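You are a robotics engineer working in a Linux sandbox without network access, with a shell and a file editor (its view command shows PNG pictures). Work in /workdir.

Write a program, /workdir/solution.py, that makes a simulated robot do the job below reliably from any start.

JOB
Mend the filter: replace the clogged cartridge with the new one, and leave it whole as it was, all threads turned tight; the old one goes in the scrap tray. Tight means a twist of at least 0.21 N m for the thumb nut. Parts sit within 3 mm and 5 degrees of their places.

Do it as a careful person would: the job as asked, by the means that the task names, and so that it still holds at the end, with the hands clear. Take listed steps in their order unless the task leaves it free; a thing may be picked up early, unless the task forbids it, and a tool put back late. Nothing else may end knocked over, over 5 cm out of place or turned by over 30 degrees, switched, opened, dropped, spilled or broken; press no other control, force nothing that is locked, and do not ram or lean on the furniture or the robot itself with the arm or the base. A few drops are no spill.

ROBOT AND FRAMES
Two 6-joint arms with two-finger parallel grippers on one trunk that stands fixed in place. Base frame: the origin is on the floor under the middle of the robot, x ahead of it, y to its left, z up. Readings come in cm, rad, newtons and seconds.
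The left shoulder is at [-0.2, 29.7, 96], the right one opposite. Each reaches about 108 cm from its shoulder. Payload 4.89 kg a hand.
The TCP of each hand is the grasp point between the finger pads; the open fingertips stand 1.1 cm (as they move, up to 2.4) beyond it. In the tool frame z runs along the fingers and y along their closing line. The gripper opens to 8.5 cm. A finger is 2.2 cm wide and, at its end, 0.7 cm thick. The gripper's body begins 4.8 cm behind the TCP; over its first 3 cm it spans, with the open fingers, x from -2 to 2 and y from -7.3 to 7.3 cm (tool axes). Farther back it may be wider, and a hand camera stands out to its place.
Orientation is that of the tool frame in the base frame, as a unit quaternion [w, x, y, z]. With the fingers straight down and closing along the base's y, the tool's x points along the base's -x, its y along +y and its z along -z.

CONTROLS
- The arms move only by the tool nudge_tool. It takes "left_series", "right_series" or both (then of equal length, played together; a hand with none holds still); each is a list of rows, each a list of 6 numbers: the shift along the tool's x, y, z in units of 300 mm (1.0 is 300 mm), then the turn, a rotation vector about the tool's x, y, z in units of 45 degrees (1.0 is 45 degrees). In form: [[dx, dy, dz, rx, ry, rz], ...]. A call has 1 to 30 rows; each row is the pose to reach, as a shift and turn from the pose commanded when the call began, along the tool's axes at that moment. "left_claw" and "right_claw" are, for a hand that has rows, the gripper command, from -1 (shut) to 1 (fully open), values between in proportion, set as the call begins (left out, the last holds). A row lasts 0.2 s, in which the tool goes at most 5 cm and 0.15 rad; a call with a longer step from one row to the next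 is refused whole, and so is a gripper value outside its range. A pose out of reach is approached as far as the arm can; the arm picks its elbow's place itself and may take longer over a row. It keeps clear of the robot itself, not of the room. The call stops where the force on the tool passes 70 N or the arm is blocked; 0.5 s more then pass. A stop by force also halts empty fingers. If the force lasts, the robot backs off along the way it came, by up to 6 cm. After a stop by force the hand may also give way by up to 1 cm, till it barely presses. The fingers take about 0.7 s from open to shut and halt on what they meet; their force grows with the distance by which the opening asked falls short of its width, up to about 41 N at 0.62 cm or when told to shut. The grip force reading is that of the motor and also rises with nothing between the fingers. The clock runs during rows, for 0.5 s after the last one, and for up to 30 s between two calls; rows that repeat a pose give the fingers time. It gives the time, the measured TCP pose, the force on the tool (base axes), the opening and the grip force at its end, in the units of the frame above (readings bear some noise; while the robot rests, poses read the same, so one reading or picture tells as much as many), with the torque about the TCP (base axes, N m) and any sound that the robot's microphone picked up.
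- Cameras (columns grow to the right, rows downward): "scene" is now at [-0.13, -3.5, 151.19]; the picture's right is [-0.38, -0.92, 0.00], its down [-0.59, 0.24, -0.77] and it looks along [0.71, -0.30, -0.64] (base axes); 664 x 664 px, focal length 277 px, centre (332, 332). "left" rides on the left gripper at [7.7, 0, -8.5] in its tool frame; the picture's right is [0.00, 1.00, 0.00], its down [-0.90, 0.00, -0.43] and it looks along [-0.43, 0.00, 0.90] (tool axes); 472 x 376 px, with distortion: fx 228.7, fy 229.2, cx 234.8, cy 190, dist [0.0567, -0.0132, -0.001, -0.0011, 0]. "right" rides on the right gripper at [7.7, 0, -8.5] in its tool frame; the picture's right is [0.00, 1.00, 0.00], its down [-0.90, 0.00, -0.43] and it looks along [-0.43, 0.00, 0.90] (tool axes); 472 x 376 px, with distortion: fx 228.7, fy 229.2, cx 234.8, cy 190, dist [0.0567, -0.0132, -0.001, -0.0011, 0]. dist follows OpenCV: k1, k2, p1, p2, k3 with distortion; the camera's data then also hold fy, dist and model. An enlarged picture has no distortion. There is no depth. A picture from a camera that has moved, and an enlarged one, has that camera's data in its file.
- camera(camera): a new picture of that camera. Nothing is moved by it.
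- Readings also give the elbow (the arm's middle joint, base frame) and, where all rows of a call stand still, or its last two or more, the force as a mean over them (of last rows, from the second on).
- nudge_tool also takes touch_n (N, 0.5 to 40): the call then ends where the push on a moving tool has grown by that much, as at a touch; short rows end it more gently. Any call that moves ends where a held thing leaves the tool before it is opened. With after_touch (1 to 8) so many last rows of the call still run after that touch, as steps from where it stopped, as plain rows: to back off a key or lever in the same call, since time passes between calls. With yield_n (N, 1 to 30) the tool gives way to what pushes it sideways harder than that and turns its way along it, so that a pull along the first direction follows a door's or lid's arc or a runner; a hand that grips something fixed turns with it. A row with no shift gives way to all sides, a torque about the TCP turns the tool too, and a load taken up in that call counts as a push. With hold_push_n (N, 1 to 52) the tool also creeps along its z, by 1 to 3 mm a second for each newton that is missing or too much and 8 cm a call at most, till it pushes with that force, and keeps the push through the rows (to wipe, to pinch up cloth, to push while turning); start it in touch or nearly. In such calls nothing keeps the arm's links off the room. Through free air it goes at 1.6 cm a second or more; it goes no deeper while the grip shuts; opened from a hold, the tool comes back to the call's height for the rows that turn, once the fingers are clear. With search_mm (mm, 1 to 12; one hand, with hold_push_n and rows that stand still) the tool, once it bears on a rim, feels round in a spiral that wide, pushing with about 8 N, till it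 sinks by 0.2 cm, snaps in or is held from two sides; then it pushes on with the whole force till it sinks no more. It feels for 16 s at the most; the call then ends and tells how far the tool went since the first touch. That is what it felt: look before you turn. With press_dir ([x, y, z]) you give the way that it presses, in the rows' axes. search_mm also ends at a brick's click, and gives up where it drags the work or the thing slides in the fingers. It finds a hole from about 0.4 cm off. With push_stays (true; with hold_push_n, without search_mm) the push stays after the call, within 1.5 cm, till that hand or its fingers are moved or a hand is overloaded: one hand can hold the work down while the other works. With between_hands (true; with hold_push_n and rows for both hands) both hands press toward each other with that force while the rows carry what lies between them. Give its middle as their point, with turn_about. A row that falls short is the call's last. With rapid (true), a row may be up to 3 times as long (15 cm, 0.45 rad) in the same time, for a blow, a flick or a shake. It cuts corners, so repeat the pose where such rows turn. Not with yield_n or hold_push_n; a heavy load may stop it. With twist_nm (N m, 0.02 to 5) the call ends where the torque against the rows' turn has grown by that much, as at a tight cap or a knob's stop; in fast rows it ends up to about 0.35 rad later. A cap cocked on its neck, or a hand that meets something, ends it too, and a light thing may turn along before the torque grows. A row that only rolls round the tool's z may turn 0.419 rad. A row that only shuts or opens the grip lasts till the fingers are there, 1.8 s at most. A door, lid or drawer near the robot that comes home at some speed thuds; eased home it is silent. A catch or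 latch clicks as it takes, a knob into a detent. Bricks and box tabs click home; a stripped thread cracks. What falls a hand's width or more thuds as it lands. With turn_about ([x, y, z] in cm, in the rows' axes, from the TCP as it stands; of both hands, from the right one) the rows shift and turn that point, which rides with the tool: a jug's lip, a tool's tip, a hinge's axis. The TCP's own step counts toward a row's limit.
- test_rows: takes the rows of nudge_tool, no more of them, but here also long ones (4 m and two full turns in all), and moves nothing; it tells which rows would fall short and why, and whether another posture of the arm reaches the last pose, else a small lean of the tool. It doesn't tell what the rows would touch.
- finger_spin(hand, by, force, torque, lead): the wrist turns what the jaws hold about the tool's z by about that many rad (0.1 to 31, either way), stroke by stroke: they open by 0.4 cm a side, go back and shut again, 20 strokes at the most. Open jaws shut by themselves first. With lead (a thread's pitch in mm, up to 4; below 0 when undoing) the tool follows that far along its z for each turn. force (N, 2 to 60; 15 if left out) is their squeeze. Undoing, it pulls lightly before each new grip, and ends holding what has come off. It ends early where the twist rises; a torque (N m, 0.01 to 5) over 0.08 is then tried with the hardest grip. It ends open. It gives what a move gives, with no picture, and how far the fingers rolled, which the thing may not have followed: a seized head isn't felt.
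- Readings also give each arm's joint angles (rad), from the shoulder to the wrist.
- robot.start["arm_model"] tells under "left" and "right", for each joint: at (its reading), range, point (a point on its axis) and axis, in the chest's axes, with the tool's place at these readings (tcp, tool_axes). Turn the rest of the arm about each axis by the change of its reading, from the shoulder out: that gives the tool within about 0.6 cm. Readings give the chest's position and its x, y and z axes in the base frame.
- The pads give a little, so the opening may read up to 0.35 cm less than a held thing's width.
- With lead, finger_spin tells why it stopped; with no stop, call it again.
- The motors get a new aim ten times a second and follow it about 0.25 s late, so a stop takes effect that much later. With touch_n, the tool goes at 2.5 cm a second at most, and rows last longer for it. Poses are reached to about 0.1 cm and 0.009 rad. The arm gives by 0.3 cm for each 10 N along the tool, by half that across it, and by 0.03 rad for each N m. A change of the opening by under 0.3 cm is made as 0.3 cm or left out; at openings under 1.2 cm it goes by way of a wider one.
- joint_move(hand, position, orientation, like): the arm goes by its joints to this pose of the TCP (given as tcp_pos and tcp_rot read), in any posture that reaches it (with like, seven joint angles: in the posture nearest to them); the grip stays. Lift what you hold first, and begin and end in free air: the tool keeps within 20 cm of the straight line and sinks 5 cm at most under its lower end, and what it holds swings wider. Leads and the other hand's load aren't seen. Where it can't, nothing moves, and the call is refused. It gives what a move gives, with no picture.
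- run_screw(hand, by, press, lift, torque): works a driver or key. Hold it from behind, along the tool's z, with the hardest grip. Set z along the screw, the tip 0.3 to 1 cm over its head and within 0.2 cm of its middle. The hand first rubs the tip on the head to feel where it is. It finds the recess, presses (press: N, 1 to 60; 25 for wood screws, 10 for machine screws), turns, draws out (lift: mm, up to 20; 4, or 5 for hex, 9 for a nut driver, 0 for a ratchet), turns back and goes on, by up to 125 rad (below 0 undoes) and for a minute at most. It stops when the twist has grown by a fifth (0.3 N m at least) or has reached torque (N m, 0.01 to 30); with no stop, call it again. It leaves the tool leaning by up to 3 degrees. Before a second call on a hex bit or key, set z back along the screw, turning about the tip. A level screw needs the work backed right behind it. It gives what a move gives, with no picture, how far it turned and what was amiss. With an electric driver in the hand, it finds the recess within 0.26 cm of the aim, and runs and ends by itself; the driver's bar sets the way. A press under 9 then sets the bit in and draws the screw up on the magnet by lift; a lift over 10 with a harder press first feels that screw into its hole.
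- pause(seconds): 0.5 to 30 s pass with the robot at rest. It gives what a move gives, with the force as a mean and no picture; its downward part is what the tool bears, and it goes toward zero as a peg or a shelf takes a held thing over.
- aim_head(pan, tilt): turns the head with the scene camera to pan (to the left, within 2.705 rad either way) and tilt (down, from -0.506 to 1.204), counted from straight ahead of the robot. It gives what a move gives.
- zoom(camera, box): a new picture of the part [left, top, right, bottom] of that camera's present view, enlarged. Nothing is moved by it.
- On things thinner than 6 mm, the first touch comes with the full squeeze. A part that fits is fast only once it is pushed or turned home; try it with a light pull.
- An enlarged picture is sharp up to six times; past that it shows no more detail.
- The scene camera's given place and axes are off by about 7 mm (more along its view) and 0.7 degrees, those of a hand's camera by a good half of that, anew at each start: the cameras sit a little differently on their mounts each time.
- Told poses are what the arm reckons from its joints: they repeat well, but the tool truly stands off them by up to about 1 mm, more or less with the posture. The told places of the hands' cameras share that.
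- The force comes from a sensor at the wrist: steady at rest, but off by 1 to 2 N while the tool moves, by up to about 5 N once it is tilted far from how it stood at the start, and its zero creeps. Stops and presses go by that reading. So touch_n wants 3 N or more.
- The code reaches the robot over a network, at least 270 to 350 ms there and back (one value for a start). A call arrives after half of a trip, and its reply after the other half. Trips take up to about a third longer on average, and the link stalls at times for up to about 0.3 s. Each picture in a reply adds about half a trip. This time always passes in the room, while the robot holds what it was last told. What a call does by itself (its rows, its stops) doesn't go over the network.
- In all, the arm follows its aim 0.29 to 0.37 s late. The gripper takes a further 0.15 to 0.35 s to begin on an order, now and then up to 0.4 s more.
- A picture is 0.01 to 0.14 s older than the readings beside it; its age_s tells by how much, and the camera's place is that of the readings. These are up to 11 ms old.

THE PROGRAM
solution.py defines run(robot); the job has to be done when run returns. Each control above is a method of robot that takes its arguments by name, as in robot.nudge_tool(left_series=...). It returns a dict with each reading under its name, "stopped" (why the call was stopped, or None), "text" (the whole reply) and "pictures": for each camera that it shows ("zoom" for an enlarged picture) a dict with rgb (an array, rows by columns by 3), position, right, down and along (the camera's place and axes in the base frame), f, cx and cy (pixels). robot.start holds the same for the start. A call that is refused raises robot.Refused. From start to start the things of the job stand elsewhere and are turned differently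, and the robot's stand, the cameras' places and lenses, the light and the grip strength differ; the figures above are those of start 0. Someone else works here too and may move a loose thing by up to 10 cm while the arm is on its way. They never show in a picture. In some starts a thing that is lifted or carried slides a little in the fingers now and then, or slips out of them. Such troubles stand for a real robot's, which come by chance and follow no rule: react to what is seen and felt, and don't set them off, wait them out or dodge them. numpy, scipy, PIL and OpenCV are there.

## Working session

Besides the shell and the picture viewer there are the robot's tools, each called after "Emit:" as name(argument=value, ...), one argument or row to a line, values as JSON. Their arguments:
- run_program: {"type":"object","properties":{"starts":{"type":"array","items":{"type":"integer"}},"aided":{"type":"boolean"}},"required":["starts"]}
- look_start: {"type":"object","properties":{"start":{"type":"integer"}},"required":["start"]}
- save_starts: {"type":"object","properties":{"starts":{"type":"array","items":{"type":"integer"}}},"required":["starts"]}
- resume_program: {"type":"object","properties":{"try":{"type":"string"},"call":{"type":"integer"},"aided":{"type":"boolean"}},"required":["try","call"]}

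Start 0 reads:
clock: 0.0
left_tcp_pos: [56.01, 1.59, 105.49]
left_tcp_rot: [0.0, 0.0, 1.0, 0.0]
left_force: [0.0, 0.0, 0.0]
left_wrist_torque: [0.0, 0.0, 0.0]
left_grip_width: 8.51
left_finger_force: 0.1
left_joint angles: [0.469, 0.34, 0.0, 1.393, 1.733, 1.571, 0.469]
left_elbow: [18.4, 34.91, 136.1]
right_tcp_pos: [53.98, -55.55, 111.09]
right_tcp_rot: [0.0, 0.001, 1.0, 0.0]
right_force: [0.0, 0.0, 0.0]
right_wrist_torque: [0.0, 0.0, 0.0]
right_grip_width: 8.51
right_finger_force: 0.1
right_joint angles: [-0.546, -0.024, 0.0, 1.677, 1.653, 1.571, -0.546]
right_elbow: [5.51, -40.9, 138.5]
chest position: [0.02, 0.0, 95.99]
chest axes: [[1.0, 0.0, 0.0], [0.0, 1.0, 0.0], [0.0, 0.0, 1.0]]
head pan, tilt: [-0.393, 0.689]
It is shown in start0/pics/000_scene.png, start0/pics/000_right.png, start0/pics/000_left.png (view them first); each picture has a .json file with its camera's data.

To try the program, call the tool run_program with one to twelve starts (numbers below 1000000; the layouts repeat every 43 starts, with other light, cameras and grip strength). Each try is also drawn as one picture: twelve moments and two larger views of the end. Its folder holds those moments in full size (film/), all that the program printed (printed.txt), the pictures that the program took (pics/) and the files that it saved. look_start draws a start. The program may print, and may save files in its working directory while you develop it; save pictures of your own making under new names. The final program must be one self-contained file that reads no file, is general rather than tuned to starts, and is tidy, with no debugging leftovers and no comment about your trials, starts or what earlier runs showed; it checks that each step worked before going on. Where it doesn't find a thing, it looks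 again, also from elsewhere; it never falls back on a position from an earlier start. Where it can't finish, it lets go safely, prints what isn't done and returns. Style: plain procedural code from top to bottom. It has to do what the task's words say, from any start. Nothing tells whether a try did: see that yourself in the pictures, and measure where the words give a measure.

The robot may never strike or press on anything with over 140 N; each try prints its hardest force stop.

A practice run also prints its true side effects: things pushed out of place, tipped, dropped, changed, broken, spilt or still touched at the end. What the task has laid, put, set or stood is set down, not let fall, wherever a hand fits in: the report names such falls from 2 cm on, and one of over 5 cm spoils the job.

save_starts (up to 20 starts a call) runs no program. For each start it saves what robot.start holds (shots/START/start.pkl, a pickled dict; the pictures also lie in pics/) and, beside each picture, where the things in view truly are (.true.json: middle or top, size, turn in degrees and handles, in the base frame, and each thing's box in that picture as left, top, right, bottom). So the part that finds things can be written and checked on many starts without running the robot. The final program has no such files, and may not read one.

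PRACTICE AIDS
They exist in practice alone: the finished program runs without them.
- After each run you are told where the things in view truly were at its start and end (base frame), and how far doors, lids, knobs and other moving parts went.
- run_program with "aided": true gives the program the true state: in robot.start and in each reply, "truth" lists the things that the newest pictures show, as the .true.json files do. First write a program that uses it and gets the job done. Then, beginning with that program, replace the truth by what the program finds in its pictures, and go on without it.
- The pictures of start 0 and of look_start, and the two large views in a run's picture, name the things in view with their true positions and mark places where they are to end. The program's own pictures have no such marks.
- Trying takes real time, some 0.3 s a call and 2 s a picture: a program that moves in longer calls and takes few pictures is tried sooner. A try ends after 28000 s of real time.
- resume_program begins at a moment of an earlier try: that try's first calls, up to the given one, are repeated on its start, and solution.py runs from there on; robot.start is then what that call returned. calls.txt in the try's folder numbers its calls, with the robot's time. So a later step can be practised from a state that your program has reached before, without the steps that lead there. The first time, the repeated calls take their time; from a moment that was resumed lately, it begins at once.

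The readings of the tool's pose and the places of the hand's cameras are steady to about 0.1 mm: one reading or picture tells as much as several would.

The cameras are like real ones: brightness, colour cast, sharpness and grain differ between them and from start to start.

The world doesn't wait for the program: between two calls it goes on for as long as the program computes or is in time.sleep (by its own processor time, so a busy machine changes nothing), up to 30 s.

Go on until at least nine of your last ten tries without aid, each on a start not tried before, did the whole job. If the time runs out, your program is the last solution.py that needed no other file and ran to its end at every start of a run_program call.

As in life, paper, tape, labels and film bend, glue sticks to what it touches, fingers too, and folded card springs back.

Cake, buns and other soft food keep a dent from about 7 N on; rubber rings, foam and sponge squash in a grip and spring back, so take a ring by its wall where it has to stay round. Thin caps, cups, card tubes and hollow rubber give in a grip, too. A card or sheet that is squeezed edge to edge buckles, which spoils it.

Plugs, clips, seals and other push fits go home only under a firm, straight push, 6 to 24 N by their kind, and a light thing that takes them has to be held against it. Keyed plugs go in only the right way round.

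```bash
cd /workdir; ls -laR . | head -50; cat start0/pics/*.json; nproc; free -g; python3 -V
```

```text
.:
total 16
drwxr-xr-x  4 agent agent 4096 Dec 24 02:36 .
drwxr-xr-x 22 root  root  4096 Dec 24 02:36 ..
drwxr-xr-x  2 agent agent 4096 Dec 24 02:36 pics
drwxr-xr-x  3 agent agent 4096 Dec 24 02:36 start0

./pics:
total 8
drwxr-xr-x 2 agent agent 4096 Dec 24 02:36 .
drwxr-xr-x 4 agent agent 4096 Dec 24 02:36 ..

./start0:
total 12
drwxr-xr-x 3 agent agent 4096 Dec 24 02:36 .
drwxr-xr-x 4 agent agent 4096 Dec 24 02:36 ..
drwxr-xr-x 2 agent agent 4096 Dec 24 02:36 pics

./start0/pics:
total 1052
drwxr-xr-x 2 agent agent   4096 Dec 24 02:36 .
drwxr-xr-x 3 agent agent   4096 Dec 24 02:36 ..
-rw-r--r-- 1 agent agent    271 Jan  1  1970 000_left.json
-rw-r--r-- 1 agent agent 262637 Jan  1  1970 000_left.png
-rw-r--r-- 1 agent agent    273 Jan  1  1970 000_right.json
-rw-r--r-- 1 agent agent 210990 Jan  1  1970 000_right.png
-rw-r--r-- 1 agent agent    195 Jan  1  1970 000_scene.json
-rw-r--r-- 1 agent agent 574126 Jan  1  1970 000_scene.png
{"position": [48.31, 1.54, 113.88], "right": [0.0011, 1.0, 0.0011], "down": [0.9022, -0.0016, 0.4313], "along": [0.4313, 0.0005, -0.9022], "f": 228.7, "cx": 234.8, "cy": 190.0, "fy": 229.2, "dist": [0.0567, -0.0132, -0.001, -0.0011, 0], "model": "radial", "age_s": 0.051}{"position": [46.3, -55.58, 119.53], "right": [0.0027, 1.0, 0.0003], "down": [0.9022, -0.0026, 0.4313], "along": [0.4313, -0.0009, -0.9022], "f": 228.7, "cx": 234.8, "cy": 190.0, "fy": 229.2, "dist": [0.0567, -0.0132, -0.001, -0.0011, 0], "model": "radial", "age_s": 0.034}{"position": [-0.13, -3.5, 151.19], "right": [-0.3824, -0.924, 0.0], "down": [-0.5874, 0.2431, -0.7719], "along": [0.7132, -0.2952, -0.6357], "f": 276.8, "cx": 332.0, "cy": 332.0, "age_s": 0.029}2
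               total        used        free      shared  buff/cache   available
Mem:               3           0           3           0           0           3
Swap:              0           0           0
Python 3.13.15
```

View /workdir/start0/pics/000_scene.png

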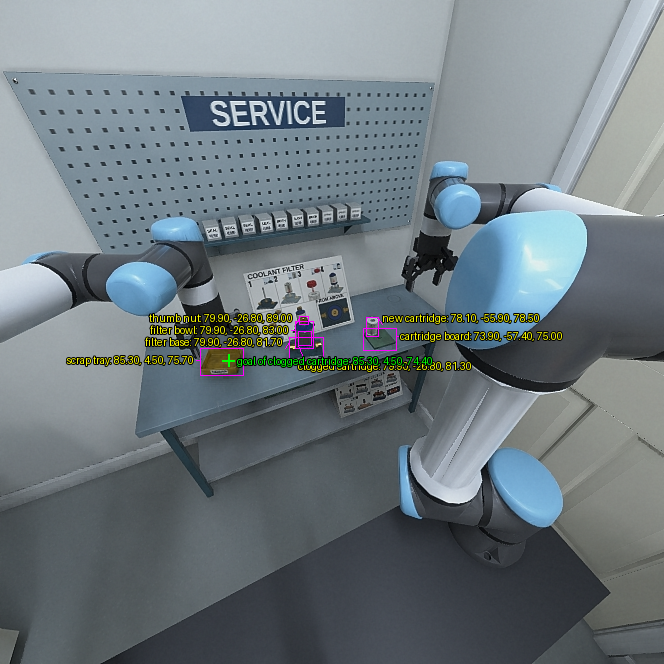

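View /workdir/start0/pics/000_right.png

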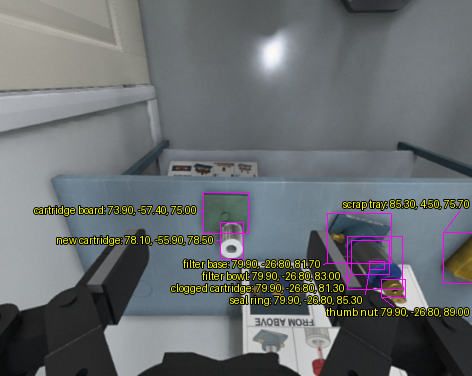

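View /workdir/start0/pics/000_left.png

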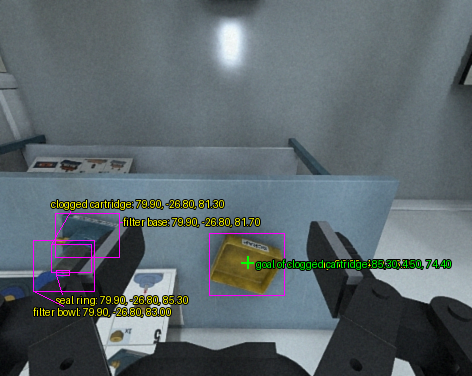

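Emit:
save_starts(
  starts=[0,1,2,3,4,5,6,7,8,9,10,11,12,13,14,15,16,17,18,19],
)

```text
shots/0: start.pkl, pics/000_scene.true.json, pics/000_right.true.json, pics/000_left.true.json
shots/1: start.pkl, pics/000_scene.true.json, pics/000_right.true.json, pics/000_left.true.json
shots/2: start.pkl, pics/000_scene.true.json, pics/000_right.true.json, pics/000_left.true.json
shots/3: start.pkl, pics/000_scene.true.json, pics/000_right.true.json, pics/000_left.true.json
shots/4: start.pkl, pics/000_scene.true.json, pics/000_right.true.json, pics/000_left.true.json
shots/5: start.pkl, pics/000_scene.true.json, pics/000_right.true.json, pics/000_left.true.json
shots/6: start.pkl, pics/000_scene.true.json, pics/000_right.true.json, pics/000_left.true.json
shots/7: start.pkl, pics/000_scene.true.json, pics/000_right.true.json, pics/000_left.true.json
shots/8: start.pkl, pics/000_scene.true.json, pics/000_right.true.json, pics/000_left.true.json
shots/9: start.pkl, pics/000_scene.true.json, pics/000_right.true.json, pics/000_left.true.json
shots/10: start.pkl, pics/000_scene.true.json, pics/000_right.true.json, pics/000_left.true.json
shots/11: start.pkl, pics/000_scene.true.json, pics/000_right.true.json, pics/000_left.true.json
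shots/12: start.pkl, pics/000_scene.true.json, pics/000_right.true.json, pics/000_left.true.json
shots/13: start.pkl, pics/000_scene.true.json, pics/000_right.true.json, pics/000_left.true.json
shots/14: start.pkl, pics/000_scene.true.json, pics/000_right.true.json, pics/000_left.true.json
shots/15: start.pkl, pics/000_scene.true.json, pics/000_right.true.json, pics/000_left.true.json
shots/16: start.pkl, pics/000_scene.true.json, pics/000_right.true.json, pics/000_left.true.json
shots/17: start.pkl, pics/000_scene.true.json, pics/000_right.true.json, pics/000_left.true.json
shots/18: start.pkl, pics/000_scene.true.json, pics/000_right.true.json, pics/000_left.true.json
shots/19: start.pkl, pics/000_scene.true.json, pics/000_right.true.json, pics/000_left.true.json
```

Emit:
save_starts(
  starts=[20,21,22,23,24,25,26,27,28,29,30,31,32,33,34,35,36,37,38,39],
)

```text
shots/20: start.pkl, pics/000_scene.true.json, pics/000_right.true.json, pics/000_left.true.json
shots/21: start.pkl, pics/000_scene.true.json, pics/000_right.true.json, pics/000_left.true.json
shots/22: start.pkl, pics/000_scene.true.json, pics/000_right.true.json, pics/000_left.true.json
shots/23: start.pkl, pics/000_scene.true.json, pics/000_right.true.json, pics/000_left.true.json
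shots/24: start.pkl, pics/000_scene.true.json, pics/000_right.true.json, pics/000_left.true.json
shots/25: start.pkl, pics/000_scene.true.json, pics/000_right.true.json, pics/000_left.true.json
shots/26: start.pkl, pics/000_scene.true.json, pics/000_right.true.json, pics/000_left.true.json
shots/27: start.pkl, pics/000_scene.true.json, pics/000_right.true.json, pics/000_left.true.json
shots/28: start.pkl, pics/000_scene.true.json, pics/000_right.true.json, pics/000_left.true.json
shots/29: start.pkl, pics/000_scene.true.json, pics/000_right.true.json, pics/000_left.true.json
shots/30: start.pkl, pics/000_scene.true.json, pics/000_right.true.json, pics/000_left.true.json
shots/31: start.pkl, pics/000_scene.true.json, pics/000_right.true.json, pics/000_left.true.json
shots/32: start.pkl, pics/000_scene.true.json, pics/000_right.true.json, pics/000_left.true.json
shots/33: start.pkl, pics/000_scene.true.json, pics/000_right.true.json, pics/000_left.true.json
shots/34: start.pkl, pics/000_scene.true.json, pics/000_right.true.json, pics/000_left.true.json
shots/35: start.pkl, pics/000_scene.true.json, pics/000_right.true.json, pics/000_left.true.json
shots/36: start.pkl, pics/000_scene.true.json, pics/000_right.true.json, pics/000_left.true.json
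shots/37: start.pkl, pics/000_scene.true.json, pics/000_right.true.json, pics/000_left.true.json
shots/38: start.pkl, pics/000_scene.true.json, pics/000_right.true.json, pics/000_left.true.json
shots/39: start.pkl, pics/000_scene.true.json, pics/000_right.true.json, pics/000_left.true.json
```

```bash
cd /workdir; ls -R shots/0; cat shots/0/pics/*.true.json; python3 -c "
import pickle
d=pickle.load(open('shots/0/start.pkl','rb'))
for k,v in d.items():
    if k=='pictures':
        for c,p in v.items(): print(c,{a:(b.shape if a=='rgb' else b) for a,b in p.items()})
    else: print(k,':',repr(v))
"; pip list 2>/dev/null
```

```text
shots/0:
pics
start.pkl

shots/0/pics:
000_left.json
000_left.png
000_left.true.json
000_right.json
000_right.png
000_right.true.json
000_scene.json
000_scene.png
000_scene.true.json
{"time_s": 0.0, "things": [{"name": "filter base", "centre": [79.9, -26.8, 81.7], "size": [13.0, 10.0, 15.3], "yaw": -105.0, "tilt": 0, "foot_top_z": [74.0, 89.3], "box": [55, 213, 119, 257]}, {"name": "new cartridge", "centre": [78.1, -55.9, 78.5], "size": [4.8, 4.8, 6.6], "yaw": 3.0, "tilt": 0, "foot_top_z": [75.2, 81.8]}, {"name": "seal ring", "centre": [79.9, -26.8, 85.3], "size": [3.8, 3.8, 1.4], "yaw": -105.0, "tilt": 0, "foot_top_z": [84.6, 86.0], "box": [56, 270, 69, 275]}, {"name": "filter bowl", "centre": [79.9, -26.8, 83.0], "size": [6.4, 6.4, 10.1], "yaw": -105.0, "tilt": 0, "foot_top_z": [78.0, 88.1], "box": [33, 240, 94, 291]}, {"name": "thumb nut", "centre": [79.9, -26.8, 89.0], "size": [3.2, 3.2, 1.8], "yaw": -105.0, "tilt": 0, "foot_top_z": [88.1, 89.9]}, {"name": "clogged cartridge", "centre": [79.9, -26.8, 81.3], "size": [4.8, 4.8, 6.6], "yaw": -105.0, "tilt": 0, "foot_top_z": [78.0, 84.6], "box": [51, 244, 91, 272]}, {"name": "scrap tray", "top":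 [85.3, 4.5, 74.4], "size": [12.0, 10.0], "yaw": -110.0}, {"name": "cartridge board", "centre": [73.9, -57.4, 75.0], "size": [10.0, 10.0, 2.0], "yaw": -91.0, "tilt": 0, "foot_top_z": [74.0, 76.0]}, {"name": "scrap tray", "centre": [85.3, 4.5, 75.7], "size": [13.0, 11.0, 3.5], "yaw": -110.0, "tilt": 0, "foot_top_z": [74.0, 77.5], "box": [209, 233, 284, 295]}]}{"time_s": 0.0, "things": [{"name": "filter base", "centre": [79.9, -26.8, 81.7], "size": [13.0, 10.0, 15.3], "yaw": -105.0, "tilt": 0, "foot_top_z": [74.0, 89.3], "box": [327, 213, 391, 263]}, {"name": "new cartridge", "centre": [78.1, -55.9, 78.5], "size": [4.8, 4.8, 6.6], "yaw": 3.0, "tilt": 0, "foot_top_z": [75.2, 81.8], "box": [220, 222, 243, 258]}, {"name": "seal ring", "centre": [79.9, -26.8, 85.3], "size": [3.8, 3.8, 1.4], "yaw": -105.0, "tilt": 0, "foot_top_z": [84.6, 86.0], "box": [369, 261, 384, 269]}, {"name": "filter bowl", "centre": [79.9, -26.8, 83.0], "size": [6.4, 6.4, 10.1], "yaw": -105.0, "tilt": 0, "foot_top_z": [78.0, 88.1], "box": [347, 236, 402, 289]}, {"name": "thumb nut", "centre": [79.9, -26.8, 89.0], "size": [3.2, 3.2, 1.8], "yaw": -105.0, "tilt": 0, "foot_top_z": [88.1, 89.9], "box": [381, 279, 405, 297]}, {"name": "clogged cartridge", "centre": [79.9, -26.8, 81.3], "size": [4.8, 4.8, 6.6], "yaw": -105.0, "tilt": 0, "foot_top_z": [78.0, 84.6], "box": [351, 240, 389, 274]}, {"name": "scrap tray", "top": [85.3, 4.5, 74.4], "size": [12.0, 10.0], "yaw": -110.0}, {"name": "cartridge board", "centre": [73.9, -57.4, 75.0], "size": [10.0, 10.0, 2.0], "yaw": -91.0, "tilt": 0, "foot_top_z": [74.0, 76.0], "box": [203, 192, 248, 233]}, {"name": "scrap tray", "centre": [85.3, 4.5, 75.7], "size": [13.0, 11.0, 3.5], "yaw": -110.0, "tilt": 0, "foot_top_z": [74.0, 77.5], "box": [443, 232, 477, 283]}]}{"time_s":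 0.0, "things": [{"name": "filter base", "centre": [79.9, -26.8, 81.7], "size": [13.0, 10.0, 15.3], "yaw": -105.0, "tilt": 0, "foot_top_z": [74.0, 89.3], "box": [289, 337, 323, 360]}, {"name": "new cartridge", "centre": [78.1, -55.9, 78.5], "size": [4.8, 4.8, 6.6], "yaw": 3.0, "tilt": 0, "foot_top_z": [75.2, 81.8], "box": [366, 317, 378, 336]}, {"name": "seal ring", "centre": [79.9, -26.8, 85.3], "size": [3.8, 3.8, 1.4], "yaw": -105.0, "tilt": 0, "foot_top_z": [84.6, 86.0]}, {"name": "filter bowl", "centre": [79.9, -26.8, 83.0], "size": [6.4, 6.4, 10.1], "yaw": -105.0, "tilt": 0, "foot_top_z": [78.0, 88.1], "box": [295, 321, 313, 348]}, {"name": "thumb nut", "centre": [79.9, -26.8, 89.0], "size": [3.2, 3.2, 1.8], "yaw": -105.0, "tilt": 0, "foot_top_z": [88.1, 89.9], "box": [299, 316, 308, 324]}, {"name": "clogged cartridge", "centre": [79.9, -26.8, 81.3], "size": [4.8, 4.8, 6.6], "yaw": -105.0, "tilt": 0, "foot_top_z": [78.0, 84.6], "box": [298, 331, 311, 345]}, {"name": "scrap tray", "top": [85.3, 4.5, 74.4], "size": [12.0, 10.0], "yaw": -110.0}, {"name": "cartridge board", "centre": [73.9, -57.4, 75.0], "size": [10.0, 10.0, 2.0], "yaw": -91.0, "tilt": 0, "foot_top_z": [74.0, 76.0], "box": [363, 328, 396, 350]}, {"name": "scrap tray", "centre": [85.3, 4.5, 75.7], "size": [13.0, 11.0, 3.5], "yaw": -110.0, "tilt": 0, "foot_top_z": [74.0, 77.5], "box": [200, 348, 243, 375]}]}stopped : None
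text : 'clock: 0.0\nleft_tcp_pos: [56.01, 1.59, 105.49]\nleft_tcp_rot: [0.0, 0.0, 1.0, 0.0]\nleft_force: [0.0, 0.0, 0.0]\nleft_wrist_torque: [0.0, 0.0, 0.0]\nleft_grip_width: 8.51\nleft_finger_force: 0.1\nleft_joint angles: [0.469, 0.34, 0.0, 1.393, 1.733, 1.571, 0.469]\nleft_elbow: [18.4, 34.91, 136.1]\nright_tcp_pos: [53.98, -55.55, 111.09]\nright_tcp_rot: [0.0, 0.001, 1.0, 0.0]\nright_force: [0.0, 0.0, 0.0]\nright_wrist_torque: [0.0, 0.0, 0.0]\nright_grip_width: 8.51\nright_finger_force: 0.1\nright_joint angles: [-0.546, -0.024, 0.0, 1.677, 1.653, 1.571, -0.546]\nright_elbow: [5.51, -40.9, 138.5]\nchest position: [0.02, 0.0, 95.99]\nchest axes: [[1.0, 0.0, 0.0], [0.0, 1.0, 0.0], [0.0, 0.0, 1.0]]\nhead pan, tilt: [-0.393, 0.689]'
clock : 0.0
left_tcp_pos : [56.01, 1.59, 105.49]
left_tcp_rot : [0.0, 0.0, 1.0, 0.0]
left_force : [0.0, 0.0, 0.0]
left_wrist_torque : [0.0, 0.0, 0.0]
left_grip_width : 8.51
left_finger_force : 0.1
left_joint angles : [0.469, 0.34, 0.0, 1.393, 1.733, 1.571, 0.469]
left_elbow : [18.4, 34.91, 136.1]
right_tcp_pos : [53.98, -55.55, 111.09]
right_tcp_rot : [0.0, 0.001, 1.0, 0.0]
right_force : [0.0, 0.0, 0.0]
right_wrist_torque : [0.0, 0.0, 0.0]
right_grip_width : 8.51
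right_finger_force : 0.1
right_joint angles : [-0.546, -0.024, 0.0, 1.677, 1.653, 1.571, -0.546]
right_elbow : [5.51, -40.9, 138.5]
chest position : [0.02, 0.0, 95.99]
chest axes : [[1.0, 0.0, 0.0], [0.0, 1.0, 0.0], [0.0, 0.0, 1.0]]
head pan, tilt : [-0.393, 0.689]
scene {'position': array([-1.3000e-01, -3.5000e+00,  1.5119e+02]), 'right': array([-0.3824, -0.924 ,  0.    ]), 'down': array([-0.5874,  0.2431, -0.7719]), 'along': array([ 0.7132, -0.2952, -0.6357]), 'f': 276.8, 'cx': 332.0, 'cy': 332.0, 'age_s': 0.029, 'rgb': (664, 664, 3)}
right {'position': array([ 46.3 , -55.58, 119.53]), 'right': array([2.7e-03, 1.0e+00, 3.0e-04]), 'down': array([ 0.9022, -0.0026,  0.4313]), 'along': array([ 4.313e-01, -9.000e-04, -9.022e-01]), 'f': 228.7, 'cx': 234.8, 'cy': 190.0, 'fy': 229.2, 'dist': array([ 0.0567, -0.0132, -0.001 , -0.0011,  0.    ]), 'model': 'radial', 'age_s': 0.034, 'rgb': (376, 472, 3)}
left {'position': array([ 48.31,   1.54, 113.88]), 'right': array([0.0011, 1.    , 0.0011]), 'down': array([ 0.9022, -0.0016,  0.4313]), 'along': array([ 4.313e-01,  5.000e-04, -9.022e-01]), 'f': 228.7, 'cx': 234.8, 'cy': 190.0, 'fy': 229.2, 'dist': array([ 0.0567, -0.0132, -0.001 , -0.0011,  0.    ]), 'model': 'radial', 'age_s': 0.051, 'rgb': (376, 472, 3)}
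arm_model : {'left': {'at': [0.46949, 0.34104, 0.0, 1.39242, 1.73311, 1.57062, 0.46949], 'range': [[-2.96706, 2.96706], [-1.65806, 1.95477], [0.0, 0.0], [0.03491, 2.86234], [-1.15192, 4.76475], [-2.96706, 2.96706], [-3.05433, 3.05433]], 'point': [[6.0, 42.0, 0.0], [-0.24, 29.69, 0.0], [-0.24, 29.69, 0.0], [18.36, 34.95, 40.05], [52.86, 17.45, 33.71], [47.11, 6.12, 33.71], [56.03, 1.6, 23.7]], 'axis': [[0.0, 0.0, -1.0], [0.4524, 0.8918, 0.0], [0.0, 0.0, 0.0], [0.4524, 0.8918, 0.0], [-0.4524, -0.8918, 0.0], [0.8918, -0.4524, -0.0003], [0.0003, 0.0, 1.0]], 'slides': [False, False, False, False, False, False, False], 'tcp': [56.02, 1.6, 9.5], 'tool_axes': [[-1.0, -0.0001, 0.0003], [-0.0001, 1.0, 0.0], [-0.0003, 0.0, -1.0]]}, 'right': {'at': [-0.54699, -0.02478, 0.0, 1.67709, 1.6523, 1.57167, -0.54542], 'range': [[-2.96706, 2.96706], [-1.65806, 1.95477], [0.0, 0.0], [0.03491, 2.86234], [-1.15192, 4.76475], [-2.96706, 2.96706], [-3.05433, 3.05433]], 'point': [[6.0, -42.0, 0.0], [13.18, -30.21, 0.0], [13.18, -30.21, 0.0], [5.47, -40.86, 42.49], [38.84, -61.18, 39.29], [45.44, -50.33, 39.29], [53.98, -55.54, 29.29]], 'axis': [[0.0, 0.0, 1.0], [0.5201, 0.8541, 0.0], [0.0, 0.0, 0.0], [0.5201, 0.8541, 0.0], [-0.5201, -0.8541, 0.0], [-0.8541, 0.5201, 0.0], [-0.0005, -0.0007, -1.0]], 'slides': [False, False, False, False, False, False, False], 'tcp': [53.97, -55.55, 15.09], 'tool_axes': [[-1.0, 0.0015, 0.0005], [0.0015, 1.0, -0.0007], [-0.0005, -0.0007, -1.0]]}}
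```

Emit:
save_starts(
  starts=[40,41,42,43,44,45,86,87],
)

```text
shots/40: start.pkl, pics/000_scene.true.json, pics/000_right.true.json, pics/000_left.true.json
shots/41: start.pkl, pics/000_scene.true.json, pics/000_right.true.json, pics/000_left.true.json
shots/42: start.pkl, pics/000_scene.true.json, pics/000_right.true.json, pics/000_left.true.json
shots/43: start.pkl, pics/000_scene.true.json, pics/000_right.true.json, pics/000_left.true.json
shots/44: start.pkl, pics/000_scene.true.json, pics/000_right.true.json, pics/000_left.true.json
shots/45: start.pkl, pics/000_scene.true.json, pics/000_right.true.json, pics/000_left.true.json
shots/86: start.pkl, pics/000_scene.true.json, pics/000_right.true.json, pics/000_left.true.json
shots/87: start.pkl, pics/000_scene.true.json, pics/000_right.true.json, pics/000_left.true.json
```

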